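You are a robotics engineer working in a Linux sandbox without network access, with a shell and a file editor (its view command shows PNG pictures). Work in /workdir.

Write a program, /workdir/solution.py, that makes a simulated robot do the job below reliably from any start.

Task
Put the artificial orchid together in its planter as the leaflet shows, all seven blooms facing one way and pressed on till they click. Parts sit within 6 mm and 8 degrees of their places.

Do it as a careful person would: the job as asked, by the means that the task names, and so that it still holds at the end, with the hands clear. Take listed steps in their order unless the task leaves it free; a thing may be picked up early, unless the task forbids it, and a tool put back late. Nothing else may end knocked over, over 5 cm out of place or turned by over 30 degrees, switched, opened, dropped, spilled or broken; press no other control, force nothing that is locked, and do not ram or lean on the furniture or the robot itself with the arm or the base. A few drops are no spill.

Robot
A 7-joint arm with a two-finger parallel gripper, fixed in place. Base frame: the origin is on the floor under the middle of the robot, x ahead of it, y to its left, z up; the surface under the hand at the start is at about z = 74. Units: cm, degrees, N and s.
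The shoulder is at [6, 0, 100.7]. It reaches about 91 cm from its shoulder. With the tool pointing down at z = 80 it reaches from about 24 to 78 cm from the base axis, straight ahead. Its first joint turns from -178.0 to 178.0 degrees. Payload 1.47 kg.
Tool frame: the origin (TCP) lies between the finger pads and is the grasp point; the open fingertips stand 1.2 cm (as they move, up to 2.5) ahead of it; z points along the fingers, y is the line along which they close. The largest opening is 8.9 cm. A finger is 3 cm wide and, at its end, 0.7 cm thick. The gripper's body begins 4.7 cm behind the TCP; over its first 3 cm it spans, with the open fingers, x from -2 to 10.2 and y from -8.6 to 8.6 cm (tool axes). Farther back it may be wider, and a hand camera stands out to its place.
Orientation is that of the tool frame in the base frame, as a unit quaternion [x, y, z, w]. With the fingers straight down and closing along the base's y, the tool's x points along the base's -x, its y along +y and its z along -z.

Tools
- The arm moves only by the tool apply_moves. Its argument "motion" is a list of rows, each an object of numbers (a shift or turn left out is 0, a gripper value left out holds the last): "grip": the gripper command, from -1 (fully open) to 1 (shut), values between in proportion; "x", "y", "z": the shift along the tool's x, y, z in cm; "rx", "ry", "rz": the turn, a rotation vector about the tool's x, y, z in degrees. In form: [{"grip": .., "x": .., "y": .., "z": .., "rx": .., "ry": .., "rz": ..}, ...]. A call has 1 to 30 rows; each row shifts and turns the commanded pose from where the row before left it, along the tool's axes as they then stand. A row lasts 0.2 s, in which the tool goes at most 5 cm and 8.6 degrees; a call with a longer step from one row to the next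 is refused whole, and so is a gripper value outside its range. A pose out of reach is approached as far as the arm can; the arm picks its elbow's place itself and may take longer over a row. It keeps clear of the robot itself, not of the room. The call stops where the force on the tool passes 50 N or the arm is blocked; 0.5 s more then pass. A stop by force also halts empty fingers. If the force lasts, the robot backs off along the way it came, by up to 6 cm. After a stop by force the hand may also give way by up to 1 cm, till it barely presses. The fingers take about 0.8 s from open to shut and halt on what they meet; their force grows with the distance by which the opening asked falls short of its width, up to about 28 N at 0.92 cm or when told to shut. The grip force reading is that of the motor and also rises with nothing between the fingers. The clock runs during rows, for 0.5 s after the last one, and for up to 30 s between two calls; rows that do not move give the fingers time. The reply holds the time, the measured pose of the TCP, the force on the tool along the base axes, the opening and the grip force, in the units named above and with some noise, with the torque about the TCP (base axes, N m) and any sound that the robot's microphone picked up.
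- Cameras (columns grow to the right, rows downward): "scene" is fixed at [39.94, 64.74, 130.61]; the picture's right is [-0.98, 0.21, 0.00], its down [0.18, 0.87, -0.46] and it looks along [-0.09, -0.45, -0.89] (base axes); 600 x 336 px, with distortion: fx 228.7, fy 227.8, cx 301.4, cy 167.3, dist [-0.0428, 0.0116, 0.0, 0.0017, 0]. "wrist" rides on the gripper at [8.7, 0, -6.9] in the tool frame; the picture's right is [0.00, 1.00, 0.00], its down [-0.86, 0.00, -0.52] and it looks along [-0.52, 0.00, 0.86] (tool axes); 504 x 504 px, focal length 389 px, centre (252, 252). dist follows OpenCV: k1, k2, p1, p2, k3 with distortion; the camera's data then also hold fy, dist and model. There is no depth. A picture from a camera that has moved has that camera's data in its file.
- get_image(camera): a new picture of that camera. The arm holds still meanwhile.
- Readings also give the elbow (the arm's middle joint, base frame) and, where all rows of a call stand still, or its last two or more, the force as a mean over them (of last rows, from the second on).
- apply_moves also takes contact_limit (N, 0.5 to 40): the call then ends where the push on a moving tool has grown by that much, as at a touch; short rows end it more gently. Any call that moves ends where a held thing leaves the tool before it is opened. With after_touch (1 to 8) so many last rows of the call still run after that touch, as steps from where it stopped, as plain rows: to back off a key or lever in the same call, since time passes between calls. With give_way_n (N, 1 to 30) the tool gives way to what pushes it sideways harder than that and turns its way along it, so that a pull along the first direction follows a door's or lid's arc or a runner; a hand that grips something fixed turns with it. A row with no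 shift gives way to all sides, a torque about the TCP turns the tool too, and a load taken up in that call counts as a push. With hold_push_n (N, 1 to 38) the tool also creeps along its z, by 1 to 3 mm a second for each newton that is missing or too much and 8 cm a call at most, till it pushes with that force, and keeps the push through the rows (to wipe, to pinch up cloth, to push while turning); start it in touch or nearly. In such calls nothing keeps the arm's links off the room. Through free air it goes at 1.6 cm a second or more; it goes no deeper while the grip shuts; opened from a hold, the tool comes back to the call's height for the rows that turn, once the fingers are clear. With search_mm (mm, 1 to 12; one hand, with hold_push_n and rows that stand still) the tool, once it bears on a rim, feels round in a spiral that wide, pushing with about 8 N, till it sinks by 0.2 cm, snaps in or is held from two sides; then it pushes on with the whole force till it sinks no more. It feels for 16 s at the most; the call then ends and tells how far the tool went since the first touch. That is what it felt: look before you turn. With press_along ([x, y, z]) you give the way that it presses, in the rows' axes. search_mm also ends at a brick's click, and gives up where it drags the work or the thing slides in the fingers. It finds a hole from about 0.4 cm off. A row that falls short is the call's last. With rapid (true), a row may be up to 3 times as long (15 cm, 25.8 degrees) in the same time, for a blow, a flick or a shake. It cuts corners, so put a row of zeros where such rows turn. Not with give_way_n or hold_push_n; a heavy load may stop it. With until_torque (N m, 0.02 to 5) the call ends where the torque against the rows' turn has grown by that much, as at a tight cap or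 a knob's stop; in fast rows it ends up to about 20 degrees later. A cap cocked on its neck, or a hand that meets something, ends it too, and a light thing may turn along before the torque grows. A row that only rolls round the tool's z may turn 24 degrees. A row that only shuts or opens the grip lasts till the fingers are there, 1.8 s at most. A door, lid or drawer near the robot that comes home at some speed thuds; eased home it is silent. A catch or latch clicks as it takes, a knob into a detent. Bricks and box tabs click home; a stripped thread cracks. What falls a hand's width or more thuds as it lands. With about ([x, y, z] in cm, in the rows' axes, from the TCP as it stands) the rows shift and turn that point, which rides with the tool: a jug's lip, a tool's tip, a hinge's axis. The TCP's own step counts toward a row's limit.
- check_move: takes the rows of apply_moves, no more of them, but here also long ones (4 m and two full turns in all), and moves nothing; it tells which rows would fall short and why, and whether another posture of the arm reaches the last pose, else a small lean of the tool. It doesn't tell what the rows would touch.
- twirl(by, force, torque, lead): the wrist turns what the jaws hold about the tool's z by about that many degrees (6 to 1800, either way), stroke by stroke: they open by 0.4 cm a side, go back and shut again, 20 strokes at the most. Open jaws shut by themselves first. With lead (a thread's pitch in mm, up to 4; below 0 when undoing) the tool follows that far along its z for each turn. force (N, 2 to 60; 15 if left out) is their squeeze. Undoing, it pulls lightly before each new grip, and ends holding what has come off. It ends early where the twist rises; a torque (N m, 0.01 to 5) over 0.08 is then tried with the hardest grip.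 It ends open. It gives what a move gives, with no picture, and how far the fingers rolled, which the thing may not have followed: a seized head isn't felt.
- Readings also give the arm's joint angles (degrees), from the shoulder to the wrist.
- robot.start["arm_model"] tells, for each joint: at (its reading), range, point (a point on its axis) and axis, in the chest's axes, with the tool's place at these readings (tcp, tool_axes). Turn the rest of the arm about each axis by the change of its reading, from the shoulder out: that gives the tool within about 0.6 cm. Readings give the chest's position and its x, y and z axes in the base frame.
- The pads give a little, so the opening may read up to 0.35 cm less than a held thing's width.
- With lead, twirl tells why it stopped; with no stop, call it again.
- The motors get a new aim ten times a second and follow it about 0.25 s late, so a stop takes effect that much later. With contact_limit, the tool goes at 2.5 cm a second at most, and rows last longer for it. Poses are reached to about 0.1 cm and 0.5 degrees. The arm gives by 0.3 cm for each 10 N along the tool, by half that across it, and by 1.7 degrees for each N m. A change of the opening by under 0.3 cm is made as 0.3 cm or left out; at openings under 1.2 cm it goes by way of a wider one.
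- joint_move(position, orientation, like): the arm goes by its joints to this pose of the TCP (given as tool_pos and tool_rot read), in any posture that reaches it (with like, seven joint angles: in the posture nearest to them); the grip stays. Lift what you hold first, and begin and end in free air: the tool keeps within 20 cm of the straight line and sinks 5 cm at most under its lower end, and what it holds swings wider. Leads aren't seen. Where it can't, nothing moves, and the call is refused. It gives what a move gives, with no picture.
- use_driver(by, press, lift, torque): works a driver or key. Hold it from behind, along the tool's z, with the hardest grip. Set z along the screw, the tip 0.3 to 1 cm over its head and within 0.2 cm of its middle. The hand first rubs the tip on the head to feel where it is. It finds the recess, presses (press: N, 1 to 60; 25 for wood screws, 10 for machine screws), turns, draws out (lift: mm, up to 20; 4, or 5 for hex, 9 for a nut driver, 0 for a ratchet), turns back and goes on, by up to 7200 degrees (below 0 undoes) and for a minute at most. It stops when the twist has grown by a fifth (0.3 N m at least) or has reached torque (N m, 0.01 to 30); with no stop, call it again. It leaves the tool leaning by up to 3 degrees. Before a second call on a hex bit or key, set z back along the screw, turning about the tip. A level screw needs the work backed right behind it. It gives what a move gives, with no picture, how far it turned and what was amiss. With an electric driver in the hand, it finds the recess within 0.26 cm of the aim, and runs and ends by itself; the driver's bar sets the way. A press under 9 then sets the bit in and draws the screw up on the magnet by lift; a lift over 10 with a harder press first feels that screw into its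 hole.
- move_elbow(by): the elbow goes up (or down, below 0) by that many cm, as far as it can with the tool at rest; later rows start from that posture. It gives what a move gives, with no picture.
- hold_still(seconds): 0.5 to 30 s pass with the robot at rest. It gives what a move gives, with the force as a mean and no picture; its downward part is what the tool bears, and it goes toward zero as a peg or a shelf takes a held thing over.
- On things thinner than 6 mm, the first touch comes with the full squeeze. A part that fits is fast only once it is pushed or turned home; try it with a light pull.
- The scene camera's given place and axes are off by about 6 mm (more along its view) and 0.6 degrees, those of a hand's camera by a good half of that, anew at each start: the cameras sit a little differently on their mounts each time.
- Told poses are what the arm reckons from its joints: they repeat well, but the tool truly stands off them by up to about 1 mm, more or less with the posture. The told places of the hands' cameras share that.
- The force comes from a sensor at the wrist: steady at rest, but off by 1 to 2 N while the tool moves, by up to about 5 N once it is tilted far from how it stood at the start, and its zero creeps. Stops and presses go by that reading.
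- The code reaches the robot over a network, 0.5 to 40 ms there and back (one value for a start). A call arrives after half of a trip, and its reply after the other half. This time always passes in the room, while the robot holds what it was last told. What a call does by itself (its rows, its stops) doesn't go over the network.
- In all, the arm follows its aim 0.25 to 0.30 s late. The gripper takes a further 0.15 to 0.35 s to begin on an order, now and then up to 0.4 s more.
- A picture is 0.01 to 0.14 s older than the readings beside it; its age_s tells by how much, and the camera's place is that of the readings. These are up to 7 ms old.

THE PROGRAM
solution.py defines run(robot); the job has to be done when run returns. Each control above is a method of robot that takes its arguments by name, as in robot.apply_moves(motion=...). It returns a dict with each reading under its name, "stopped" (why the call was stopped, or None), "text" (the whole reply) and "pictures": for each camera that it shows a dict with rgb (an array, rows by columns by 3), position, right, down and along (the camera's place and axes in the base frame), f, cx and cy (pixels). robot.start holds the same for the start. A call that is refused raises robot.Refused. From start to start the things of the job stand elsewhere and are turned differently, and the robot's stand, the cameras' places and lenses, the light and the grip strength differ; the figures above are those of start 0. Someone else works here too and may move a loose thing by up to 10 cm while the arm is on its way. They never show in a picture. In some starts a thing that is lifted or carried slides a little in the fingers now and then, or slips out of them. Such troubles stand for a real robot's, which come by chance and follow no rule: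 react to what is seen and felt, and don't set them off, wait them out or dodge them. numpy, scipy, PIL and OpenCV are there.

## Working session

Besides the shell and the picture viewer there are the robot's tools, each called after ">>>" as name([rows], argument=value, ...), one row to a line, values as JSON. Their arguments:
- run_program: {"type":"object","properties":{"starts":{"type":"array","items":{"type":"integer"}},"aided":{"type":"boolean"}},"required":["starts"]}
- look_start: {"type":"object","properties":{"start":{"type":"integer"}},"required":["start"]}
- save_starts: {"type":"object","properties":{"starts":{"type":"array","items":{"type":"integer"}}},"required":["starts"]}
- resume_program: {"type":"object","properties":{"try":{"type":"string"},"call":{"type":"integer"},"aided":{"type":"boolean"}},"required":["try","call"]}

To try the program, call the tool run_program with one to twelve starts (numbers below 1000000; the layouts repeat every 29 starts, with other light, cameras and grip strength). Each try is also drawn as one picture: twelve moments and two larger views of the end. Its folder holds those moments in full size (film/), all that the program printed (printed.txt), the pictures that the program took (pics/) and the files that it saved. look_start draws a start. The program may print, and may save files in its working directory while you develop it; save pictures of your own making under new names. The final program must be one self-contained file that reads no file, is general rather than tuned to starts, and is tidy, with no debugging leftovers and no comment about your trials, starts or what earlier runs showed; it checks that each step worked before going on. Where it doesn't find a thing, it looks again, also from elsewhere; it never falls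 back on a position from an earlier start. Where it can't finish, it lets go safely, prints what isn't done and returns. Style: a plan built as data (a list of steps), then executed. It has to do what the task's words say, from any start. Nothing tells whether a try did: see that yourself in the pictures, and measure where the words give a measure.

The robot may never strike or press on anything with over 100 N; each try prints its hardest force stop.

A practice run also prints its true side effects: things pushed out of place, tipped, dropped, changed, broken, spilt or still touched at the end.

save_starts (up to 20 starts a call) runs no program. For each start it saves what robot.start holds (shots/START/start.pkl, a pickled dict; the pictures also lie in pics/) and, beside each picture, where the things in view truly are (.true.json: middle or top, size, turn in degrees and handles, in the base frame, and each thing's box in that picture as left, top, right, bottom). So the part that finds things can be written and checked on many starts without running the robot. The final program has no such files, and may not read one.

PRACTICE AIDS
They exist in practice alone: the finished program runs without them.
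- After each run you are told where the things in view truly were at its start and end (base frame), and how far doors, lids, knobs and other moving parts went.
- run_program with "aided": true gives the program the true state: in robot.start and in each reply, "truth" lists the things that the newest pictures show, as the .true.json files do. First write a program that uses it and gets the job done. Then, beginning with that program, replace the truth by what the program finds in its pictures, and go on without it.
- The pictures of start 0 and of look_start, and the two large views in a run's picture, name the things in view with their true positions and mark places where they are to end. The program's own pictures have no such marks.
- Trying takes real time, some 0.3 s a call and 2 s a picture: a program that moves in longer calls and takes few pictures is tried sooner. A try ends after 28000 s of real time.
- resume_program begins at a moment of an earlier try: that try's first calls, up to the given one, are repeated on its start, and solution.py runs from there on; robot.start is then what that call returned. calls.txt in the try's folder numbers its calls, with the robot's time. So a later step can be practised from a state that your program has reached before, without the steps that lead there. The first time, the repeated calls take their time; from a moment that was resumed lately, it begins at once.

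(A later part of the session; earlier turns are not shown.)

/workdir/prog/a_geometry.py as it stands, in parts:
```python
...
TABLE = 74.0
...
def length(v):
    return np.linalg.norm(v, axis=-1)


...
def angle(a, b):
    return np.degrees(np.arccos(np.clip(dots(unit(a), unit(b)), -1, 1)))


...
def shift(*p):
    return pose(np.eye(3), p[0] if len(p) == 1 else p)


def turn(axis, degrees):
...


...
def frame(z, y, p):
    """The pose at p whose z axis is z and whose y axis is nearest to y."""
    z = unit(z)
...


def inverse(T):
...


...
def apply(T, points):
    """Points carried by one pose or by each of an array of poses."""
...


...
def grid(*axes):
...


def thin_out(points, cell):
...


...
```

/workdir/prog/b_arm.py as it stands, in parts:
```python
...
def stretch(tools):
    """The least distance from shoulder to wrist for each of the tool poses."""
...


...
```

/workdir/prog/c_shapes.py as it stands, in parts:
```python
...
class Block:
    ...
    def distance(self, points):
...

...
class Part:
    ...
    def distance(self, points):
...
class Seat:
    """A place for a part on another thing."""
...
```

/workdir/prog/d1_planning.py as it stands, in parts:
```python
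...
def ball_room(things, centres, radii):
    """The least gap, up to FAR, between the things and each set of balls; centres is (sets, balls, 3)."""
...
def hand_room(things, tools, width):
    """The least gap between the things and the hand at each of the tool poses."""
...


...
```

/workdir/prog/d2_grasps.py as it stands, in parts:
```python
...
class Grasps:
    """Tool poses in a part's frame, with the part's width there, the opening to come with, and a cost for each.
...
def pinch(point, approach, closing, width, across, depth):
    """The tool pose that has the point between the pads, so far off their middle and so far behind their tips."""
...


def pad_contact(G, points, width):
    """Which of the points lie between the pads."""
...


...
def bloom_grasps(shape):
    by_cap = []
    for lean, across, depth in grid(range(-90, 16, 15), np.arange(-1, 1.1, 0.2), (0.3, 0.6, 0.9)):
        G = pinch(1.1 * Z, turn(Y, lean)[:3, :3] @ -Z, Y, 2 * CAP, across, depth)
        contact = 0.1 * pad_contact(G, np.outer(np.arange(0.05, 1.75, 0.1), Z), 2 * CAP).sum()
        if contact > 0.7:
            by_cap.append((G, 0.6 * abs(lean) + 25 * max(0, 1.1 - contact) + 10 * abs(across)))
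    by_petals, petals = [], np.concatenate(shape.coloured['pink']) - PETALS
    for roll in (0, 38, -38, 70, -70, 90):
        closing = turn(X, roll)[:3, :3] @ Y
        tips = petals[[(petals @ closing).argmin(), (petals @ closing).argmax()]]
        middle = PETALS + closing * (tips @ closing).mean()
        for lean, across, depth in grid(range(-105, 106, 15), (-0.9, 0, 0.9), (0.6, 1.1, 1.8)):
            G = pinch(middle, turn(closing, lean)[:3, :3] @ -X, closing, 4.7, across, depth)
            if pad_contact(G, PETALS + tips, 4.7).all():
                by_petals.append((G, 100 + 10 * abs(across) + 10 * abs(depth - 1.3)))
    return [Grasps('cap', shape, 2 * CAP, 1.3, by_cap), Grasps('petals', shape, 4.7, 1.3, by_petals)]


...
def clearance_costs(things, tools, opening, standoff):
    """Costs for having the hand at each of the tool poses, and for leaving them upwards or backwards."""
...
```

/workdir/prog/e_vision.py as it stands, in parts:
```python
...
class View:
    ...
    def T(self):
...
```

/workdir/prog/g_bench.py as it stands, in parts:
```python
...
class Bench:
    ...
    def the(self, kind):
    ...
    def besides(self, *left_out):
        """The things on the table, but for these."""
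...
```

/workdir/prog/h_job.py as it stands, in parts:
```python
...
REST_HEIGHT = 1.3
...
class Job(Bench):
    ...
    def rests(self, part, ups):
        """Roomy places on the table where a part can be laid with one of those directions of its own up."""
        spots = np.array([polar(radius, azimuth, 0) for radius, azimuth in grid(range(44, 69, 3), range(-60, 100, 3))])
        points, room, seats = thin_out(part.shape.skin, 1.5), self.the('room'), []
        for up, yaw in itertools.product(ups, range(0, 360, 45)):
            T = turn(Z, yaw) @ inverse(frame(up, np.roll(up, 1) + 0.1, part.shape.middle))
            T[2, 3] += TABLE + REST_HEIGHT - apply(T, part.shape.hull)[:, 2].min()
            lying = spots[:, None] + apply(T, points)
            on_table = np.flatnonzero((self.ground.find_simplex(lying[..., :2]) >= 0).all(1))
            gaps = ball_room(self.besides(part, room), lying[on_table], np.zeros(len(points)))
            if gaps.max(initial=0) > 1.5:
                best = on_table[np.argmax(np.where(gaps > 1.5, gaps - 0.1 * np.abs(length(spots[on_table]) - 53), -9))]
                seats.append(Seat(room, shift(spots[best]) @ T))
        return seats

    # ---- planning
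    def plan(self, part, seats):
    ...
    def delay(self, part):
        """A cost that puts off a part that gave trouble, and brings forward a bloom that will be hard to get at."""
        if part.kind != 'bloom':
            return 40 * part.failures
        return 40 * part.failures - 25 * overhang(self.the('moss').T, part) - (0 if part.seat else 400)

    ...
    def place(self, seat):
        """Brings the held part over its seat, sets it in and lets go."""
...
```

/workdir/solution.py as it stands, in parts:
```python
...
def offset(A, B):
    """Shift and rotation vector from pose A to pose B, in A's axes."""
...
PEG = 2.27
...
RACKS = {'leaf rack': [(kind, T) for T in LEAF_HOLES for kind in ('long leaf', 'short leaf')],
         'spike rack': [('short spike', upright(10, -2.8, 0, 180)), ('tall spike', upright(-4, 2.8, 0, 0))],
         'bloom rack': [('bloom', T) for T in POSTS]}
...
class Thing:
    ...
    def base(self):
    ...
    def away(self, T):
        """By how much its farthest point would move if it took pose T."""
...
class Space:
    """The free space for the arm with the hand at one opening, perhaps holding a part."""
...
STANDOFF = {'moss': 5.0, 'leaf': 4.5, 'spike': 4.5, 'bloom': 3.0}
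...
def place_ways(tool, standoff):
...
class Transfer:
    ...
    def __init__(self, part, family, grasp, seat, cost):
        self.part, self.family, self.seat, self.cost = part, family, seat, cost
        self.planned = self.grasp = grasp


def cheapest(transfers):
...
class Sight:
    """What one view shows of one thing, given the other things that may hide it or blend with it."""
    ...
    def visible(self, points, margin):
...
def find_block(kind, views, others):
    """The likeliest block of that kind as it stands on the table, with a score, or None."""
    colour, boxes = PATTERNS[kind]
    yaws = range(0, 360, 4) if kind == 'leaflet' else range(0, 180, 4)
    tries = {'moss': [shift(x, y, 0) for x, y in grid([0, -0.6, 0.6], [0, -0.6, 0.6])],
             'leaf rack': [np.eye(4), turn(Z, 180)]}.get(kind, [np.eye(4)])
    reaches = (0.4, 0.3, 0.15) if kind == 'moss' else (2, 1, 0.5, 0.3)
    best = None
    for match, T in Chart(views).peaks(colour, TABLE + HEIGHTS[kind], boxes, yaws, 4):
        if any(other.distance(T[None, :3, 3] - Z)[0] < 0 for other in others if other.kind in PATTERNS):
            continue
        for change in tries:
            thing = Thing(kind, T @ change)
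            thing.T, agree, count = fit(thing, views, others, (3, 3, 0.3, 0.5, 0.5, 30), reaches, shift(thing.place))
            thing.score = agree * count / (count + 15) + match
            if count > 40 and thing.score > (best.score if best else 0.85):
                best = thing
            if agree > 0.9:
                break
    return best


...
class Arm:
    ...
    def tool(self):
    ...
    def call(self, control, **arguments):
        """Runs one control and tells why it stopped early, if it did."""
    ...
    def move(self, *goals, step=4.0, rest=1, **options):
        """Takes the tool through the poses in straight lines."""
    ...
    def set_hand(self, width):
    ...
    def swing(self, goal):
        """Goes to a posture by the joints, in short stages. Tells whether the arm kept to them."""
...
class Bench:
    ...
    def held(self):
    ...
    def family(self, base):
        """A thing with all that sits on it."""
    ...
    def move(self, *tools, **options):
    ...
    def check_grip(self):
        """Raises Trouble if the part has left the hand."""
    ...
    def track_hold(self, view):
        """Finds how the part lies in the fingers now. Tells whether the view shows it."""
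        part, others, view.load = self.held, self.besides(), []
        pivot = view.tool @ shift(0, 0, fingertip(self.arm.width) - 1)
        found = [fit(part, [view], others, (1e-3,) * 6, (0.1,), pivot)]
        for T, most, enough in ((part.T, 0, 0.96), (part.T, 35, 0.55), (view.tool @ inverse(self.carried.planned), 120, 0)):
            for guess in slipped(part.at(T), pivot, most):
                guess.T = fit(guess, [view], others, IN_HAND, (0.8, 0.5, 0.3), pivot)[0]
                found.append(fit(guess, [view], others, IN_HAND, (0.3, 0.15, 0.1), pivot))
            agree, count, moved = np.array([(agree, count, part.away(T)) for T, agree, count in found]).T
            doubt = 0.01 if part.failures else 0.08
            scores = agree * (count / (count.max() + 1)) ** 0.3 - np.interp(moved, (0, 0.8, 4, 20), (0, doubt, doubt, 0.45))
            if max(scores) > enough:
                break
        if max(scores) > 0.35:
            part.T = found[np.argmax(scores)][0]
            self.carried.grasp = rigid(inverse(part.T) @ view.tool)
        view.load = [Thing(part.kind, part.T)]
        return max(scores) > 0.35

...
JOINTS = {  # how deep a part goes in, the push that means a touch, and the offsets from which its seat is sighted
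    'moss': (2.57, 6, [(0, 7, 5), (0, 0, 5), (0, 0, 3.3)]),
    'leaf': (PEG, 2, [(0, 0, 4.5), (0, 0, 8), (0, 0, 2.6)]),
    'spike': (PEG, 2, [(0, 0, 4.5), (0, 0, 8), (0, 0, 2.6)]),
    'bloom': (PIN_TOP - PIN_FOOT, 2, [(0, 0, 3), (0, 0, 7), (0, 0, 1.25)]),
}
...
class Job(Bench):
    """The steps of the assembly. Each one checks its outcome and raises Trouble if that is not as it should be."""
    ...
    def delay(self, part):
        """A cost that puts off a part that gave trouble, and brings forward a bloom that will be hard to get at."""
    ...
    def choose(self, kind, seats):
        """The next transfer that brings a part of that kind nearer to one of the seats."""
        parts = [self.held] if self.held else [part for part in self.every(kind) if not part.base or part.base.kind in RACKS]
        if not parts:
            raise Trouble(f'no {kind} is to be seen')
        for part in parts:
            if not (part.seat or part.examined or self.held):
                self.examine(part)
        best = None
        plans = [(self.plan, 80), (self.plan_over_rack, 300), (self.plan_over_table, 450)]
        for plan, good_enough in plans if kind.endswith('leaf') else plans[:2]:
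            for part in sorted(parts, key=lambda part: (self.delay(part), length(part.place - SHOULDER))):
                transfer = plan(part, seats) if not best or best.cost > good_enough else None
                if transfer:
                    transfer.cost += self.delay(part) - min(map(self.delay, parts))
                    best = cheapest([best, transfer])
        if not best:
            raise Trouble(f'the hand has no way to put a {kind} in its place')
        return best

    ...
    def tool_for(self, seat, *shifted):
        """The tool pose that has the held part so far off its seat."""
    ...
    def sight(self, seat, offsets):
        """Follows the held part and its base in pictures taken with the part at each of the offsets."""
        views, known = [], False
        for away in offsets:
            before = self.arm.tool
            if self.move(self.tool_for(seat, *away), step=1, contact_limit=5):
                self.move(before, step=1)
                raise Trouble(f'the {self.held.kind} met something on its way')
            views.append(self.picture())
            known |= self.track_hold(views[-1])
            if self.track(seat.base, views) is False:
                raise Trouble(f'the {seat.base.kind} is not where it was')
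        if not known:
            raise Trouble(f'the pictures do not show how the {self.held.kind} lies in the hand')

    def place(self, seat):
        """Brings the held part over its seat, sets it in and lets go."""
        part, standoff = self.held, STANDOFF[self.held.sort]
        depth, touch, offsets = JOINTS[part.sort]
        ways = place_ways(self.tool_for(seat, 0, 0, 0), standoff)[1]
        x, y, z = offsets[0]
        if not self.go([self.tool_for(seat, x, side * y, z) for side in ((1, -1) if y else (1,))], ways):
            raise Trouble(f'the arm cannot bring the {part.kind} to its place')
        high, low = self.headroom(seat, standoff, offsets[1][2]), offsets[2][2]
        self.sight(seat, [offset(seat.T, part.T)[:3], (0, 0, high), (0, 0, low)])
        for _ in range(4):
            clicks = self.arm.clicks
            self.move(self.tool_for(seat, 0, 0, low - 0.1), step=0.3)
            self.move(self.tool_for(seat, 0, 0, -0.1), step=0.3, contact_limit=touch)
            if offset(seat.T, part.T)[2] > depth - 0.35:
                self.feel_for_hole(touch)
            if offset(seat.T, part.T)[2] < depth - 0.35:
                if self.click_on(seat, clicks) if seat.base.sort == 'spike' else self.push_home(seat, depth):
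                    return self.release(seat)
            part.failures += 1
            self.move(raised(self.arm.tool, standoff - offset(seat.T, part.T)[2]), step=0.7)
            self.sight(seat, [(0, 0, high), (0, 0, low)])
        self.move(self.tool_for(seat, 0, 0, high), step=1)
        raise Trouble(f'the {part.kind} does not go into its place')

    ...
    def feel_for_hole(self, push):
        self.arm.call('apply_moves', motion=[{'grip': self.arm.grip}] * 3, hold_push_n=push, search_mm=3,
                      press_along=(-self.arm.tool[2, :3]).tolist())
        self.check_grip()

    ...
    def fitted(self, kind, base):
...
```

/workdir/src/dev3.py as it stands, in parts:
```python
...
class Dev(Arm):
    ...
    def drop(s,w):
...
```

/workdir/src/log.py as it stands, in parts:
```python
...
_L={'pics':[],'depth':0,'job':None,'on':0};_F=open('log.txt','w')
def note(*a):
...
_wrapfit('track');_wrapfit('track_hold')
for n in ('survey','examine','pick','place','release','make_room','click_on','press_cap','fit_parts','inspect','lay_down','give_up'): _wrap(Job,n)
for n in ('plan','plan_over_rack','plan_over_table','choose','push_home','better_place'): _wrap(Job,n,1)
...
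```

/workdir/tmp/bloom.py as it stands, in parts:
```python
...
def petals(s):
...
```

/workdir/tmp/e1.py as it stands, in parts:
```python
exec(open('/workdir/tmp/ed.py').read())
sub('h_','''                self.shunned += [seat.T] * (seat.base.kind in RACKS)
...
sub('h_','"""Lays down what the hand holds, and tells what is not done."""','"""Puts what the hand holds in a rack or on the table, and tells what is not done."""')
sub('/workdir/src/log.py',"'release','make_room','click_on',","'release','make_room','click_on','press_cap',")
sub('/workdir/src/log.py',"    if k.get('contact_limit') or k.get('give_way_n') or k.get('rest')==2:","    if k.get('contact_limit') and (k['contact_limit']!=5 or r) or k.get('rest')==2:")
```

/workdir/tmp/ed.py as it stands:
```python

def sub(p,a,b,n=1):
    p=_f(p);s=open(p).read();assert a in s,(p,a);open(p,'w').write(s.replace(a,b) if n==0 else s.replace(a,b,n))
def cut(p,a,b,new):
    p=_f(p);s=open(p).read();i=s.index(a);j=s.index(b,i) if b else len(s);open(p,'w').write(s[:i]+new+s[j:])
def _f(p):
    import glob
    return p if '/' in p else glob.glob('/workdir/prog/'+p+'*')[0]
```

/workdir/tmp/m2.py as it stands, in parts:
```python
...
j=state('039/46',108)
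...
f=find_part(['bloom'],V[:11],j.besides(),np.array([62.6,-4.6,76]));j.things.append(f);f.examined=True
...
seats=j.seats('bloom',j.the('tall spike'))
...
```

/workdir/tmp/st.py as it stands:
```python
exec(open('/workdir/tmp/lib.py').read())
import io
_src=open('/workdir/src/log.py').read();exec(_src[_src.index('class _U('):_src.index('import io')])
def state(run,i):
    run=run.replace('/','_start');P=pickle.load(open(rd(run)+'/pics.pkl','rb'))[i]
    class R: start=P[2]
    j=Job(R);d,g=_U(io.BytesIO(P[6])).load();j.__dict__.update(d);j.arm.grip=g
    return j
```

```bash
cd /workdir && cat > tmp/m3.py <<'E'
exec(open('/workdir/tmp/m2.py').read().split("seats=j.seats")[0])
fam=F[1];O=j.besides(f);T=f.T@fam.poses
print(j.the('planter').T.round(2),j.the('planter').distance(apply(f.T,f.shape.hull)).min())
ok=angle(T[:,:3,2],-Z)<97
for t in O:
    r=hand_room([t],T,fam.opening)
    if (r[ok]<.15).any(): print(t.kind,t.place.round(1),(r[ok]>.15).sum(),ok.sum())
r=hand_room([j.the('room')],T,fam.opening);R=hand_room(O,T,fam.opening)
for i in np.flatnonzero(r>.15)[::4]: print(round(angle(fam.poses[i,:3,1],Y)),T[i,:3,2].round(2),T[i,:3,0].round(1),r[i].round(2),R[i].round(2),stretch(T[i:i+1]).round(0))
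c=clearance_costs(O,T,fam.opening,3);print(np.isfinite(c).sum(),c.min())
E
python tmp/m3.py | tail -70
```

```text
0.8232831954956055 [116, 1246]
(array([ 0., 15., 30., 45., 60., 75., 90.]), array([12, 10,  6,  6, 10, 28, 44]))
(array([  0.,  38.,  70.,  90., 110., 142., 180.]), array([135, 210, 196, 164, 196, 210, 135]))
[[ 0.97 -0.25 -0.   53.92]
 [ 0.25  0.97 -0.    0.62]
 [ 0.    0.    1.   80.97]
 [ 0.    0.    0.    1.  ]] 0.6149790121323022
room [0. 0. 0.] 35 994
planter [53.9  0.6 81. ] 138 994
moss [53.9  0.6 82.4] 574 994
bloom rack [ 40.2 -24.7  75.2] 958 994
leaflet [74.9  7.2 74. ] 870 994
spike rack [ 61.2 -24.9  77. ] 628 994
bloom [65.2  3.4 95.8] 976 994
bloom [60.   2.3 95.9] 970 994
bloom [70.1  4.8 93.9] 954 994
bloom [ 44.2 -21.5  77.1] 964 994
short spike [56.8  1.4 82.4] 782 994
tall spike [51.  -0.1 82.4] 871 994
short leaf [54.3 -0.8 82.4] 636 994
long leaf [47.6 -1.  82.4] 946 994
short leaf [53.6  2.  82.4] 885 994
long leaf [60.4  2.3 82.4] 744 994
70 [-0.44 -0.56 -0.71] [ 0.2  0.7 -0.7] 0.16 -4.2 [62.]
70 [-0.07  0.35 -0.94] [0.5 0.8 0.3] 0.29 -1.53 [53.]
70 [ 0.15  0.07 -0.99] [ 0.2 -1.  -0. ] 0.51 -2.1 [46.]
90 [-0.02  0.07 -1.  ] [0.1 1.  0.1] 0.46 -1.02 [50.]
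90 [ 0.01  0.32 -0.95] [0.1 0.9 0.3] 0.34 -1.56 [50.]
110 [-0.19  0.12 -0.97] [-0.4 -0.9 -0. ] 0.39 -1.64 [55.]
110 [ 0.1   0.32 -0.94] [-0.2  0.9  0.3] 0.22 -1.5 [48.]
90 [-0.06 -0.19 -0.98] [-0.1 -1.   0.2] 0.47 -1.57 [51.]
90 [ 0.01  0.32 -0.95] [-0.1 -0.9 -0.3] 0.15 -0.33 [50.]
0 inf
```

```bash
cd /workdir && python - <<'E'
exec(open('tmp/ed.py').read())
cut('d2','''        tips = petals[[''','''    return [Grasps('cap\'''','''        along = petals @ closing
        tips = [PETALS + petals[side * along > (side * along).max() - 0.1] for side in (1, -1)]
        middle = PETALS + closing * (along.max() + along.min()) / 2
        for lean, across, depth in grid(range(-105, 106, 15), np.arange(-1, 1.1, 0.5), (0.4, 0.7, 1.0, 1.4, 1.9)):
            G = pinch(middle, turn(closing, lean)[:3, :3] @ -X, closing, 4.7, across, depth)
            if all(pad_contact(G, tip, 4.7).any() for tip in tips):
                by_petals.append((G, 100 + 15 * abs(across) + 40 * max(0, 1.2 - depth)))
''')
E
python tmp/m3.py | tail -12;  python tmp/m2.py
```

```text
90 [-0.06 -0.19 -0.98] [-0.1 -1.   0.2] 0.78 -1.94 [51.]
90 [-0.02  0.07 -1.  ] [-0.1 -1.  -0.1] 1.22 -1.11 [50.]
90 [-0.02  0.07 -1.  ] [-0.1 -1.  -0.1] 1.19 -0.65 [50.]
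90 [-0.02  0.07 -1.  ] [-0.1 -1.  -0.1] 1.16 -0.19 [50.]
90 [-0.02  0.07 -1.  ] [-0.1 -1.  -0.1] 1.13 -0.03 [50.]
90 [-0.02  0.07 -1.  ] [-0.1 -1.  -0.1] 0.5 -0.08 [50.]
90 [ 0.01  0.32 -0.95] [-0.1 -0.9 -0.3] 0.19 -1.29 [50.]
90 [ 0.01  0.32 -0.95] [-0.1 -0.9 -0.3] 0.81 -0.37 [50.]
90 [ 0.01  0.32 -0.95] [-0.1 -0.9 -0.3] 0.37 -0.34 [50.]
90 [ 0.05  0.55 -0.83] [-0.1 -0.8 -0.6] 0.56 -1.05 [51.]
90 [ 0.05  0.55 -0.83] [-0.1 -0.8 -0.6] 0.28 -0.67 [51.]
2 49.316752461515556
1.8384978771209717 [116, 4180]
(array([ 0., 15., 30., 45., 60., 75., 90.]), array([12, 10,  6,  6, 10, 28, 44]))
(array([  0.,  38.,  70.,  90., 110., 142., 180.]), array([375, 710, 642, 726, 642, 710, 375]))
plan None 0.0s
plan_over_rack None 1.1s
plan_over_table <petals roll 90 lean 49/49 room [51.8 14.7 76.1] up [ 0.83 -0.55 -0.03] cost 491> 4.2s
[ 0.83 -0.55 -0.03]
plan None 0.0s
plan_over_rack None 1.2s
plan_over_table <petals roll 110 lean 43/53 room [52.2 14.5 77.9] up [-0.57 -0.82  0.  ] cost 554> 3.6s
[-1.  0.  0.]
plan None 0.0s
plan_over_rack None 0.3s
plan_over_table None 0.8s
```

```bash
cd /workdir && cat >> tmp/m2.py <<'E'
fam=F[0];O=j.besides(f);T=f.T@fam.poses
c=clearance_costs(O,T,fam.opening,3);L=angle(fam.poses[:,:3,2],-Z).round()
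for l in np.unique(L): print(l,c[L==l].min(),hand_room([j.the('room')],T[L==l],fam.opening).max().round(2),hand_room(O,T[L==l],fam.opening).max().round(2), clearance_costs(O,seats[0].T@fam.poses[L==l],fam.opening,3).min())
print(f.T.round(2),seats[0].T.round(1))
for t in j.things: print(t.kind,t.place.round(0),end='; ')
E
python tmp/m2.py | tail -18
```

```text
plan None 0.0s
plan_over_rack None 0.2s
plan_over_table None 0.6s
0.0 inf -3.78 -5.46 0.24994824961257178
15.0 inf -0.62 -4.89 3.0406283925997055
30.0 inf 1.0 -4.3 6.0353510345357355
45.0 inf 0.89 -1.3 9.033401338683968
60.0 inf 0.98 -2.7 19.888462394064952
75.0 inf 1.1 -2.41 24.125771991632963
90.0 inf 1.24 -0.0 36.122896670257404
[[ 0.    0.9  -0.44 52.15]
 [ 0.   -0.44 -0.9  14.48]
 [-1.    0.    0.   75.52]
 [ 0.    0.    0.    1.  ]] [[ -0.2  -1.   -0.   54.5]
 [  1.   -0.2  -0.    0.7]
 [  0.   -0.    1.  101.5]
 [  0.    0.    0.    1. ]]
room [0. 0. 0.]; planter [54.  1. 81.]; moss [54.  1. 82.]; leaf rack [49. 29. 77.]; bloom rack [ 40. -25.  75.]; leaflet [75.  7. 74.]; spike rack [ 61. -25.  77.]; bloom [65.  3. 96.]; bloom [60.  2. 96.]; bloom [ 43. -35.  77.]; bloom [70.  5. 94.]; bloom [ 44. -22.  77.]; bloom [ 44. -28.  77.]; short spike [57.  1. 82.]; tall spike [51. -0. 82.]; short leaf [54. -1. 82.]; long leaf [48. -1. 82.]; short leaf [54.  2. 82.]; long leaf [60.  2. 82.]; bloom [52. 14. 76.]; 
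```

```bash
cd /workdir && python - <<'E'
exec(open('tmp/ed.py').read())
cut('h_','''        points, room, seats = thin_out''','''        return seats

    # ---- planning''','''        points, room, seats = thin_out(part.shape.skin, 1.5), self.the('room'), []
        others, column = self.besides(part, room), np.outer(TABLE + np.array([11, 18, 25]), Z)
        merits = ball_room(others, spots[:, None] + column, np.full(3, 9)) - 0.1 * np.abs(length(spots) - 53)
        for up, yaw in itertools.product(ups, range(0, 360, 45)):
            T = turn(Z, yaw) @ inverse(frame(up, np.roll(up, 1) + 0.1, part.shape.middle))
            T[2, 3] += TABLE + REST_HEIGHT - apply(T, part.shape.hull)[:, 2].min()
            lying = spots[:, None] + apply(T, points)
            on_table = np.flatnonzero((self.ground.find_simplex(lying[..., :2]) >= 0).all(1))
            gaps = ball_room(others, lying[on_table], np.zeros(len(points)))
            if gaps.max(initial=0) > 1.5:
                best = on_table[np.argmax(np.where(gaps > 1.5, gaps + 0.7 * merits[on_table], -99))]
                seats.append(Seat(room, shift(spots[best]) @ T))
''')
E
python tmp/m2.py | head -22
```

```text
1.4456641674041748 [116, 4180]
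(array([ 0., 15., 30., 45., 60., 75., 90.]), array([12, 10,  6,  6, 10, 28, 44]))
(array([  0.,  38.,  70.,  90., 110., 142., 180.]), array([375, 710, 642, 726, 642, 710, 375]))
plan None 0.0s
plan_over_rack None 0.9s
plan_over_table <petals roll 90 lean 49/49 room [31.8 45.1 76.1] up [ 0.83 -0.55 -0.03] cost 492> 3.8s
[ 0.83 -0.55 -0.03]
plan None 0.0s
plan_over_rack None 1.3s
plan_over_table <petals roll 90 lean 41/50 room [31.7 45.4 77.9] up [-0.57 -0.82  0.  ] cost 470> 3.9s
[-1.  0.  0.]
plan <cap roll 180 lean 15/75 tall spike [ 54.5   0.7 101.5] up [ 0.   -0.02  1.  ] cost 131> 0.5s
plan_over_rack <cap roll 180 lean 30/60 bloom rack [ 37.7 -17.7  77.1] up [0. 0. 1.] cost 194> 1.9s
plan_over_table <cap roll 180 lean 0/25 room [33.4 44.1 76.7] up [-0.91  0.    0.42] cost 320> 3.4s
[-1.  0.  0.]
plan <cap roll 180 lean 15/75 tall spike [ 54.5   0.7 101.5] up [ 0.   -0.02  1.  ] cost 126> 0.5s
plan_over_rack <cap roll 180 lean 30/60 bloom rack [ 37.7 -17.7  77.1] up [0. 0. 1.] cost 182> 2.0s
plan_over_table <cap roll 180 lean 0/25 room [33.4 44.1 76.7] up [-0.91  0.    0.42] cost 320> 3.3s
[-1.  0.  0.]
0.0 inf -3.78 -3.78 0.24994824961257178
15.0 inf -0.62 -0.62 3.0406283925997055
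30.0 12.000000000098835 1.0 1.0 6.0353510345357355
```

```bash
cd /workdir && python - <<'E'
exec(open('tmp/ed.py').read())
sub('h_','(0 if part.seat else 400)','(0 if part.seat else 600)')
sub('d2','''        self.planned = self.grasp = grasp
''','''        self.planned = self.grasp = grasp
        self.attempts, self.blind = 0, False  # blind: the camera does not see the foot of the spike that is held
''')
sub('g_','''            scores = agree * (count / (count.max() + 1)) ** 0.3 - np.interp(moved, (0, 0.8, 4, 20), (0, doubt, doubt, 0.45))
''','''            scores = agree * (count / (count.max() + 1)) ** 0.3 * np.minimum(1, count / 25)
            scores -= np.interp(moved, (0, 0.8, 4, 20), (0, doubt, doubt, 0.45))
''')
sub('g_','''        view.load = [Thing(part.kind, part.T)]
        return max''','''        self.carried.blind = part.sort == 'spike' and not Sight(view, part, []).visible(apply(part.T, [Z, 2.5 * Z]), 5).any()
        view.load = [Thing(part.kind, part.T)]
        return max''')
sub('h_','''        best = None
        plans = [(self.plan, 80), (self.plan_over_rack, 300), (self.plan_over_table, 450)]
        for plan, good_enough in plans:
''','''        best, setbacks = None, self.carried.attempts // 2 if self.held else 0
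        plans = [(self.plan, 80), (self.plan_over_rack, 300), (self.plan_over_table, 450)]
        for rank, (plan, good_enough) in enumerate(plans):
''')
sub('h_','''transfer.cost += self.delay(part) - min(map(self.delay, parts))''','''transfer.cost += self.delay(part) - min(map(self.delay, parts)) + 600 * max(0, setbacks - rank)''')
sub('h_','''        for away in offsets:
            before = self.arm.tool
''','''        for away in offsets:
            if self.carried.blind and away[2] < STANDOFF['spike']:
                self.gauge(seat)
            before = self.arm.tool
''')
sub('h_','''    def place(self, seat):''','''    def gauge(self, seat):
        """Finds by a touch beside its socket how far down the held spike reaches."""
        self.move(self.tool_for(seat, 1.4, 0, PEG + 3), step=1, contact_limit=5)
        if self.move(self.tool_for(seat, 1.4, 0, PEG - 3), step=0.3, contact_limit=2):
            self.carried.grasp = shift(0, 0, offset(seat.T, self.held.T)[2] - PEG) @ self.carried.grasp
        self.move(self.tool_for(seat, 1.4, 0, PEG + 0.6), step=0.5)

    def place(self, seat):''')
sub('h_','''        part, standoff = self.held, STANDOFF[self.held.sort]
        depth, touch, offsets = JOINTS[part.sort]
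        ways = place_ways(self.tool_for(seat, 0, 0, 0), standoff)[1]
        x, y, z = offsets[0]
''','''        part, standoff = self.held, STANDOFF[self.held.sort] + 2 * self.carried.blind
        depth, touch, offsets = JOINTS[part.sort]
        ways = place_ways(self.tool_for(seat, 0, 0, 0), standoff)[1]
        x, y, z = np.add(offsets[0], 2 * self.carried.blind * Z)
        self.carried.attempts += 1
''')
sub('h_','''hold_push_n=push, search_mm=3,
                      press_along=(-self.arm.tool[2, :3]).tolist())''','''hold_push_n=push,
                      search_mm=8 if self.carried.blind else 3, press_along=(-self.arm.tool[2, :3]).tolist())''')
sub('src/log.py',"'press_cap',","'press_cap','gauge',")
E
cat > tmp/drop.py <<'E'

ROUNDS=16
_D={'armed':0,'n':0,'rng':None,'last':None}
_place=Job.place
def _place2(s,seat):
    if _D['rng'] is None: _D['rng']=np.random.default_rng(int(s.the('planter').place[0]*3)+SEED)
    k=s.held.kind;key=(k,seat.base.kind,len(s.fitted(k,seat.base.kind)))
    if seat.base.kind not in RACKS and _D['n']<MOST and key!=_D['last'] and _D['rng'].random()<DROP.get(s.held.sort,0):
        _D['last']=key;_D['n']+=1;_D['armed']=1
    return _place(s,seat)
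Job.place=_place2
_route=Space.route
def _route2(s,start,goal,gap):
    p=_route(s,start,goal,gap)
    if p and _D['armed']:
        j=_L['job'];Q=np.array([start]+p);d=np.r_[0,np.cumsum(np.abs(np.diff(Q,axis=0)).max(1))];u=d[-1]*min(1,_D['rng'].uniform(0.05,1.15));_D['armed']=0
        for q in Q[1:][d[1:]<u]: j.arm.swing(q)
        j.arm.swing(np.array([np.interp(u,d,c) for c in Q.T])+1e-3)
        note('!! DROP call 0',j.held.kind,j.arm.tool[:3,3].round(0))
        j.arm.set_hand(j.carried.family.width+2.5);j.arm.call('hold_still',seconds=1);j.arm.set_hand(0);j.check_grip()
        note('!! call 0 NOT DROPPED');return _route(s,j.arm.joints,goal,gap)
    return p
Space.route=_route2
E
cat > mkd.sh <<'E'
(cat prog/*.py src/log.py; echo "$1"; cat tmp/drop.py) > solution.py
E
sh mkd.sh "DROP={'bloom':.7};MOST=5;SEED=0"; python -c "exec(open('solution.py').read())"; rm -f log.txt
```

```text
(no output)
```

>>> run_program(starts=[48,50,51,52], aided=true)

```text
start 48: the program ran to its end; ended at 2413 s after 1702 calls; force stops 0; side effects: orchid bloom1 on the floor; orchid bloom6 on the floor; picture: runs/040_start48/film.png
truly, at the start (base frame, cm): stone planter middle [46.9, 28.8, 77.5], turned -43.0 degrees; moss block middle [38.8, 20.3, 76.0], turned -36.0 degrees; long leaf middle [19.9, 51.9, 78.7], turned 158.0 degrees; short leaf middle [19.0, 44.3, 78.8], turned 158.0 degrees; short leaf middle [48.6, 42.7, 75.2], turned -167.0 degrees; short flower spike middle [77.7, 13.8, 82.7], turned -45.0 degrees; tall flower spike middle [81.4, 17.9, 86.7], turned -45.0 degrees; orchid bloom middle [62.3, 17.7, 78.5], turned -64.0 degrees; orchid bloom middle [65.3, 11.6, 78.5], turned -64.0 degrees; orchid bloom middle [68.3, 5.5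, 78.5], turned -64.0 degrees; orchid bloom middle [71.3, -0.6, 78.5], turned -64.0 degrees; orchid bloom middle [57.7, 11.6, 78.5], turned -64.0 degrees; orchid bloom middle [60.7, 5.5, 78.5], turned -64.0 degrees; orchid bloom middle [63.7, -0.6, 78.5], turned -64.0 degrees; bloom peg block middle [63.7, 7.0, 75.9], turned -64.0 degrees
truly, at the end (base frame, cm): stone planter middle [39.8, 32.3, 77.5], turned -44.0 degrees; moss block middle [39.8, 32.3, 80.4], turned 136.0 degrees; long leaf middle [49.0, 23.6, 84.2], turned -44.0 degrees; long leaf middle [30.7, 41.1, 84.2], turned 136.0 degrees; short leaf middle [36.1, 28.4, 84.2], turned -134.0 degrees; short leaf middle [43.6, 36.2, 84.2], turned 46.0 degrees; short flower spike middle [31.8, 39.8, 88.2], turned -44.0 degrees; tall flower spike middle [45.9, 26.4, 92.2], turned -44.0 degrees; orchid bloom middle [31.0, 40.0, 97.2], turned -43.0 degrees; orchid bloom middle [39.2, 32.4, 103.0], turned -44.0 degrees; orchid bloom middle [50.7, 21.4, 102.6], turned -44.0 degrees; orchid bloom middle [27.3, 43.6, 95.3], turned -43.0 degrees; orchid bloom middle [34.8, 36.4, 97.3], turned -44.0 degrees; bloom peg block middle [63.9, 7.1, 75.9], turned -64.0 degrees; spike block middle [78.3, 17.1, 75.5], turned -45.0 degrees
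Looking again: the bloom slipped out of the hand.
Looking again: the bloom slipped out of the hand.
Looking again: the bloom slipped out of the hand.
Looking again: the bloom slipped out of the hand.
Looking again: the bloom slipped out of the hand.
Looking again: no bloom is to be seen.
Looking again: no bloom is to be seen.
Looking again: no bloom is to be seen.
Looking again: no bloom is to be seen.
Looking again: no bloom is to be seen.
Looking again: no bloom is to be seen.
Looking again: no bloom is to be seen.
Looking again: no bloom is to be seen.
Looking again: no bloom is to be seen.
Looking again: no bloom is to be seen.
Looking again: no bloom is to be seen.
Not done: the tall spike has 2 of 4 of the part "bloom".
The orchid has not passed its last check.

start 50: the program ran to its end; ended at 719 s after 573 calls; force stops 0; side effects: none; picture: runs/040_start50/film.png
truly, at the start (base frame, cm): stone planter middle [43.1, 38.7, 77.5], turned -44.0 degrees; moss block middle [33.1, 26.8, 76.0], turned -83.0 degrees; long leaf middle [38.0, 65.6, 75.3], turned -23.0 degrees; long leaf middle [48.7, 52.8, 75.3], turned -13.0 degrees; short leaf middle [7.1, 60.6, 75.2], turned 53.0 degrees; short leaf middle [22.9, 53.9, 76.8], turned -84.0 degrees; short flower spike middle [66.0, 22.4, 82.7], turned -53.0 degrees; tall flower spike middle [70.3, 26.0, 86.7], turned -53.0 degrees; orchid bloom middle [46.5, 16.2, 78.5], turned -25.0 degrees; orchid bloom middle [52.7, 13.2, 78.5], turned -25.0 degrees; orchid bloom middle [58.8, 10.3, 78.5], turned -25.0 degrees; orchid bloom middle [65.0, 7.4, 78.5], turned -25.0 degrees; orchid bloom middle [46.7, 8.6, 78.5], turned -25.0 degrees; orchid bloom middle [52.8, 5.6, 78.5], turned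 -25.0 degrees; orchid bloom middle [59.0, 2.7, 78.5], turned -25.0 degrees; bloom peg block middle [54.3, 8.6, 75.9], turned -25.0 degrees
truly, at the end (base frame, cm): stone planter middle [43.1, 38.7, 77.5], turned -44.0 degrees; moss block middle [43.0, 38.7, 80.4], turned -44.0 degrees; long leaf middle [38.0, 65.6, 75.3], turned -23.0 degrees; long leaf middle [48.7, 52.8, 75.3], turned -13.0 degrees; short leaf middle [7.1, 60.6, 75.2], turned 53.0 degrees; short leaf middle [22.9, 53.9, 76.8], turned -84.0 degrees; short flower spike middle [66.0, 22.4, 82.7], turned -53.0 degrees; tall flower spike middle [70.3, 26.0, 86.7], turned -53.0 degrees; orchid bloom middle [46.5, 16.2, 78.5], turned -25.0 degrees; orchid bloom middle [52.7, 13.2, 78.5], turned -25.0 degrees; orchid bloom middle [58.8, 10.3, 78.5], turned -25.0 degrees; orchid bloom middle [65.0, 7.4, 78.5], turned -25.0 degrees; orchid bloom middle [46.7, 8.6, 78.5], turned -25.0 degrees; orchid bloom middle [52.8, 5.6, 78.5], turned -25.0 degrees; orchid bloom middle [59.0, 2.7, 78.5], turned -25.0 degrees
Looking again: the long leaf is not where it was.
Looking again: the long leaf is not where it was.
Looking again: the long leaf is not where it was.
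Looking again: the long leaf is not where it was.
Looking again: the long leaf is not where it was.
Looking again: the long leaf is not where it was.
Looking again: the long leaf is not where it was.
Looking again: the long leaf is not where it was.
Looking again: the long leaf is not where it was.
Looking again: the long leaf is not where it was.
Looking again: the long leaf is not where it was.
Looking again: the long leaf is not where it was.
Looking again: the long leaf is not where it was.
Looking again: the long leaf is not where it was.
Looking again: the long leaf is not where it was.
Looking again: the long leaf is not where it was.
Not done: the moss has 0 of 2 of the part "long leaf".
Not done: the moss has 0 of 2 of the part "short leaf".
Not done: the moss has 0 of 1 of the part "short spike".
Not done: the short spike has 0 of 3 of the part "bloom".
Not done: the moss has 0 of 1 of the part "tall spike".
Not done: the tall spike has 0 of 4 of the part "bloom".
The orchid has not passed its last check.

start 51: the program ran to its end; ended at 2360 s after 1558 calls; force stops 0; side effects: orchid bloom1 on the floor; picture: runs/040_start51/film.png
truly, at the start (base frame, cm): stone planter middle [47.7, 36.6, 77.5], turned -140.0 degrees; moss block middle [49.0, 22.3, 76.0], turned -132.0 degrees; long leaf middle [37.0, 70.6, 75.3], turned -85.0 degrees; long leaf middle [43.5, 48.4, 75.3], turned -147.0 degrees; short leaf middle [35.2, 24.8, 75.2], turned -68.0 degrees; short leaf middle [16.2, 51.1, 75.2], turned -91.0 degrees; short flower spike middle [70.7, 15.8, 82.7], turned -41.0 degrees; tall flower spike middle [74.1, 20.2, 86.7], turned -41.0 degrees; orchid bloom middle [58.0, 16.9, 78.5], turned -47.0 degrees; orchid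 bloom middle [62.6, 11.9, 78.5], turned -47.0 degrees; orchid bloom middle [67.3, 7.0, 78.5], turned -47.0 degrees; orchid bloom middle [72.0, 2.0, 78.5], turned -47.0 degrees; orchid bloom middle [55.4, 9.7, 78.5], turned -47.0 degrees; orchid bloom middle [60.0, 4.8, 78.5], turned -47.0 degrees; orchid bloom middle [64.7, -0.2, 78.5], turned -47.0 degrees; leaf block middle [23.7, 48.9, 75.5], turned -47.0 degrees
truly, at the end (base frame, cm): stone planter middle [47.8, 26.2, 77.5], turned -130.0 degrees; moss block middle [47.8, 26.2, 80.4], turned -130.0 degrees; long leaf middle [55.8, 35.9, 84.2], turned 50.0 degrees; long leaf middle [39.7, 16.4, 84.2], turned -130.0 degrees; short leaf middle [51.9, 22.7, 84.2], turned -40.0 degrees; short leaf middle [43.6, 29.6, 84.2], turned 140.0 degrees; short flower spike middle [54.7, 34.8, 88.2], turned -130.0 degrees; tall flower spike middle [42.2, 19.8, 92.2], turned -130.0 degrees; orchid bloom middle [51.4, 31.4, 97.3], turned -130.0 degrees; orchid bloom middle [57.3, 27.2, 74.9], turned -154.0 degrees; orchid bloom middle [47.6, 27.0, 103.0], turned -130.0 degrees; orchid bloom middle [58.1, 39.5, 95.3], turned -130.0 degrees; orchid bloom middle [59.8, 32.0, 74.9], turned -89.0 degrees; orchid bloom middle [54.8, 35.5, 97.2], turned -129.0 degrees; bloom peg block middle [62.5, 7.1, 75.9], turned -47.0 degrees; spike block middle [71.1, 19.2, 75.5], turned -41.0 degrees
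Looking again: the bloom slipped out of the hand.
Looking again: the bloom is not where it was.
Looking again: the bloom slipped out of the hand.
Looking again: the bloom slipped out of the hand.
Looking again: the bloom slipped out of the hand.
Looking again: the fingers met something beside the bloom.
Looking again: the fingers met something beside the bloom.
Looking again: the fingers met something beside the bloom.
Looking again: the fingers met something beside the bloom.
Looking again: the fingers met something beside the bloom.
Looking again: the fingers met something beside the bloom.
Looking again: the bloom slipped out of the hand.
Looking again: the hand has no way to put a bloom in its place.
Looking again: the hand has no way to put a bloom in its place.
Looking again: the hand has no way to put a bloom in its place.
Looking again: the hand has no way to put a bloom in its place.
Not done: the tall spike has 1 of 4 of the part "bloom".
The orchid has not passed its last check.

start 52: the program ran to its end; ended at 2189 s after 1560 calls; force stops 0; side effects: orchid bloom5 on the floor; picture: runs/040_start52/film.png
truly, at the start (base frame, cm): stone planter middle [44.0, 39.4, 77.5], turned -134.0 degrees; moss block middle [23.6, 32.8, 76.0], turned -11.0 degrees; long leaf middle [22.3, 75.0, 75.3], turned -156.0 degrees; long leaf middle [37.1, 53.3, 75.3], turned -155.0 degrees; short leaf middle [4.6, 44.6, 75.2], turned 31.0 degrees; short leaf middle [20.0, 51.9, 75.2], turned -150.0 degrees; short flower spike middle [67.1, 23.4, 82.7], turned -36.0 degrees; tall flower spike middle [70.2, 28.1, 86.7], turned -36.0 degrees; orchid bloom middle [45.3, 27.9, 78.5], turned -41.0 degrees; orchid bloom middle [50.5, 23.5,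 78.5], turned -41.0 degrees; orchid bloom middle [55.6, 19.0, 78.5], turned -41.0 degrees; orchid bloom middle [60.7, 14.5, 78.5], turned -41.0 degrees; orchid bloom middle [43.4, 20.5, 78.5], turned -41.0 degrees; orchid bloom middle [48.6, 16.1, 78.5], turned -41.0 degrees; orchid bloom middle [53.7, 11.6, 78.5], turned -41.0 degrees; bloom peg block middle [50.7, 18.6, 75.9], turned -41.0 degrees
truly, at the end (base frame, cm): stone planter middle [38.8, 36.0, 77.5], turned -134.0 degrees; moss block middle [38.8, 36.0, 80.4], turned -134.0 degrees; long leaf middle [47.6, 45.1, 84.2], turned 46.0 degrees; long leaf middle [30.0, 27.0, 84.2], turned -134.0 degrees; short leaf middle [34.9, 39.8, 84.2], turned 136.0 degrees; short leaf middle [42.7, 32.2, 84.2], turned -44.0 degrees; short flower spike middle [46.5, 44.0, 88.2], turned -134.0 degrees; tall flower spike middle [33.0, 30.0, 92.2], turned -134.0 degrees; orchid bloom middle [28.0, 25.1, 102.6], turned -131.0 degrees; orchid bloom middle [46.7, 44.7, 97.2], turned -134.0 degrees; orchid bloom middle [39.1, 36.5, 103.0], turned -134.0 degrees; orchid bloom middle [34.8, 69.1, 74.9], turned -84.0 degrees; orchid bloom middle [43.1, 40.9, 97.3], turned -135.0 degrees; orchid bloom middle [50.4, 48.3, 95.3], turned -134.0 degrees; bloom peg block middle [50.6, 18.6, 75.9], turned -41.0 degrees; spike block middle [67.3, 26.8, 75.5], turned -36.0 degrees
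Looking again: the bloom slipped out of the hand.
Looking again: the bloom is not where it was.
Looking again: the bloom slipped out of the hand.
Looking again: the bloom slipped out of the hand.
Looking again: the hand has no way to put a bloom in its place.
Looking again: the bloom slipped out of the hand.
Looking again: the hand has no way to put a bloom in its place.
Looking again: the hand has no way to put a bloom in its place.
Looking again: the hand has no way to put a bloom in its place.
Looking again: the hand has no way to put a bloom in its place.
Looking again: the hand has no way to put a bloom in its place.
Looking again: the hand has no way to put a bloom in its place.
Looking again: the hand has no way to put a bloom in its place.
Looking again: the hand has no way to put a bloom in its place.
Looking again: the hand has no way to put a bloom in its place.
Looking again: the hand has no way to put a bloom in its place.
Not done: the tall spike has 2 of 4 of the part "bloom".
The orchid has not passed its last check.
```

```bash
cd /workdir && python tmp/sum.py 040_start48 b | uniq | head -30; python tmp/sum.py 040_start51 b | head -40;  python tmp/sum.py 040_start52 b | head -24; head -60 runs/040_start50/log.txt | cut -c1-180 | tail -32
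```

```text
== 040_start48
526 short spike stem0 46/45>moss c206: w0.59 R R R R R R R R t-2.31 f22s(0.02 none) S(0.09 0.00 2°)
606 bloom cap0 2/1>short spike c67: w1.43 {bloom [ 54.  23. 100.]} {thud, thud} w0.0 !the bloom slipped out of the hand@640
700 bloom petals0 12/12>room c441: w4.37 t-0.08
780 bloom petals0 58/40>room c570: w4.45 t0.05
899 bloom cap0 1/25>room c381: w1.43 t-0.04
971 bloom cap0 15/75>bloom rack c403: w1.43 t-0.11 S(0.05 0.01 0°)
1083 bloom cap0 2/2>short spike c82: w1.43 {bloom [ 36.  37. 102.]} {thud} {thud} w0.0 !the bloom slipped out of the hand@1117
1225 bloom cap0 3/2>short spike c85: w1.43 {bloom [ 32.  41. 105.]} {thud, thud} {thud} w0.0 !the bloom slipped out of the hand@1248
1383 bloom cap0 2/1>tall spike c87: w1.43 {bloom [ 51.  24. 118.]} {thud} w0.0 !the bloom slipped out of the hand@1407
1475 bloom cap0 17/25>room c503: w1.43 t0.03
1542 bloom cap0 30/60>bloom rack c361: w1.4 t-0.21 S(0.09 -0.01 1°)
1648 bloom cap0 3/2>tall spike c119: w1.43 {bloom [71.  6. 89.]} {thud} w0.0 !the bloom slipped out of the hand@1675
1807 bloom cap0 1/2>tall spike c68: w1.43 t-0.23 {snap} S(0.06 0.03 0°) !no bloom is to be seen@1859
 !no bloom is to be seen@1912
 !no bloom is to be seen@1969
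 !no bloom is to be seen@2020
 <#259 leaflet ((0.47, 150), (0.66, 148), 25)> !no bloom is to be seen@2079
 !no bloom is to be seen@2136
 !no bloom is to be seen@2187
 !no bloom is to be seen@2243
 !no bloom is to be seen@2301
 !no bloom is to be seen@2352
 !no bloom is to be seen@2408
2412.6  END cpu 389 12
== 040_start51
406 short leaf faces0 11/67>leaf rack c182: w1.01 R R t-2.48 f6s(-2.26) S(0.10 0.06 1°)
570 bloom cap0 3/1>short spike c103: w1.44 {bloom [59. 19. 96.]} {thud, thud} w0.0 !the bloom slipped out of the hand@594
 !the bloom is not where it was@653
834 bloom cap0 3/1>short spike c18: w1.44 {bloom [ 54.  22. 102.]} {thud} w0.0 !the bloom slipped out of the hand@853
913 bloom cap0 2/1>short spike c794: w1.44 t-0.31 {snap} S(0.11 0.02 0°)
994 bloom cap0 2/2>short spike c794: w1.44 {bloom [ 49.  31. 111.]} {thud} w0.0 !the bloom slipped out of the hand@1045
1135 bloom petals0 16/45>bloom rack c395: w4.81 t-0.77 f19s(-0.03 none) S(0.25 0.09 2°)
1218 bloom cap0 5/1>short spike c798: w1.44 t-0.28 {snap} S(0.09 0.03 0°)
1338 bloom cap0 2/1>tall spike c808: w1.44 {bloom [ 52.  25. 109.]} {thud} w0.0 !the bloom slipped out of the hand@1381
1424 bloom cap0 2/1>tall spike c831: w1.44 t-0.19 {snap} S(0.08 -0.08 0°)
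1494 bloom cap0 13/15>tall spike c894: !the fingers met something beside the bloom@1519
1553 bloom cap0 14/15>tall spike c937: !the fingers met something beside the bloom@1580
1619 bloom cap0 14/15>tall spike c976: !the fingers met something beside the bloom@1648
1683 bloom cap0 14/15>tall spike c1018: !the fingers met something beside the bloom@1707
1742 bloom cap0 14/15>tall spike c1056: !the fingers met something beside the bloom@1767
1804 bloom cap0 14/15>tall spike c1098: !the fingers met something beside the bloom@1829
1866 bloom cap0 29/30>tall spike c1162: w1.44 {bloom [ 42.  12. 112.]} {thud, thud, thud, thud} {thud} w0.0 !the bloom slipped out of the hand@1910
 !the hand has no way to put a bloom in its place@2039
 !the hand has no way to put a bloom in its place@2148
 !the hand has no way to put a bloom in its place@2215
 !the hand has no way to put a bloom in its place@2352
2360.2  END cpu 527 11
== 040_start52
240 long leaf faces36 5/71>moss c365: w1.04 t-2.26 f22s(-0.14 none) S(0.22 0.03 3°)
371 short leaf faces0 27/66>moss c126: w1.01 R R t-2.27 f24s(0.01 none) S(0.22 -0.07 3°)
452 short leaf faces0 18/73>moss c135: w1.12 R R t-0.11 S(0.03 0.03 0°)
621 bloom cap0 2/1>short spike c44: w1.44 {bloom [ 45.  34. 102.]} w0.0 !the bloom slipped out of the hand@655
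712 bloom petals0 12/12>room c412: w4.36 t0.
796 bloom petals0 42/50>room c425: w4.36 t-0.03 {thud} !the bloom is not where it was@873
1090 bloom cap0 13/15>tall spike c71: w1.44 {bloom [ 43.  34. 108.]} {thud, thud} w0.0 !the bloom slipped out of the hand@1120
1292 bloom cap0 2/1>tall spike c75: w1.44 {bloom [ 37.  23. 111.]} {thud} w0.0 !the bloom slipped out of the hand@1323
1390 bloom petals0 32/30>bloom rack c837: w4.79 t-0.13 S(0.06 0.03 0°)
1448 bloom cap0 1/1>tall spike c655: w1.44 t-0.28 {snap} S(0.04 -0.07 0°) !the hand has no way to put a bloom in its place@1502
1549 bloom petals0 54/56>bloom rack c355: w4.72 t-0.47 S(0.06 -0.07 0°)
1606 bloom cap0 4/1>tall spike c29: w1.44 {bloom [ 36.  32. 109.]} {thud} w0.0 !the bloom slipped out of the hand@1634
 !the hand has no way to put a bloom in its place@1716
 !the hand has no way to put a bloom in its place@1781
 !the hand has no way to put a bloom in its place@1830
 !the hand has no way to put a bloom in its place@1880
 !the hand has no way to put a bloom in its place@1932
 !the hand has no way to put a bloom in its place@1982
 !the hand has no way to put a bloom in its place@2032
 !the hand has no way to put a bloom in its place@2082
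 !the hand has no way to put a bloom in its place@2133
 !the hand has no way to put a bloom in its place@2182
2189.2  END cpu 369 12
 126.6    examine long leaf[43.3,56.0,75.0]
 138.6     go [4] -> False 
 138.6     go [4] -> False 
 138.6     go [4] -> False 
 138.6     go [4] -> False 
 138.6     go [4] -> False 
 138.6     go [4] -> False 
 138.6    examine long leaf[33.2,69.7,74.9]
 139.5     go [7] -> False 
 139.5     go [7] -> False 
 139.5     go [7] -> False 
 139.5     go [7] -> False 
 139.5     go [7] -> False 
 139.5     go [3] -> False 
 140.4     go [7] -> False 
 140.4     go [7] -> False 
 140.4     go [7] -> False 
 140.4     go [7] -> False 
 140.4     go [7] -> False 
 140.4     go [3] -> False 
 140.4     TROUBLE the long leaf is not where it was
 140.4  survey
 177.0    #27 track planter True (0.93, 301) [ 0.05 -0.04 -0.02] [-0.  -0.  -0.2] err [-0. -0. -0.]
 177.0    #27 track leaflet True ((0.77, 135), (0.81, 134), 25) [ 0.11 -0.07 -0.33] [-0.   0.  -0.1] 
 177.0    #27 track leaf rack True (1.0, 381) [-0.01 -0.03  0.03] [-0.   0.   0.1] err [ 0. -0.  0.]
 177.0    #27 track bloom rack True (1.0, 201) [-0.01  0.    0.01] [-0.  0.  0.] 
 177.0    #27 track spike rack True (1.0, 185) [ 0.03 -0.   -0.08] [-0.  0.  0.] 
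 177.0    #27 track moss True (0.99, 758) [-0.02  0.03  0.02] [0.  0.  0.1] err [0.1 0.  0. ]
 177.0    #27 track long leaf True (0.95, 573) [ 0.07 -0.04 -0.02] [-0.6  0.6  0. ] err [ 0.  -0.1  0.1]
 177.0    #27 track short leaf True (0.84, 496) [ 0.02 -0.01  0.06] [0.4 0.1 0.2] err [ 0.  -0.   0.1]
 177.0    #27 track short leaf True (0.89, 476) [ 0.04 -0.02  0.13] [ 0.8 -0.1 -0.4] err [ 0.  -0.1  0. ]
 177.0  fit_parts moss planter 1
```

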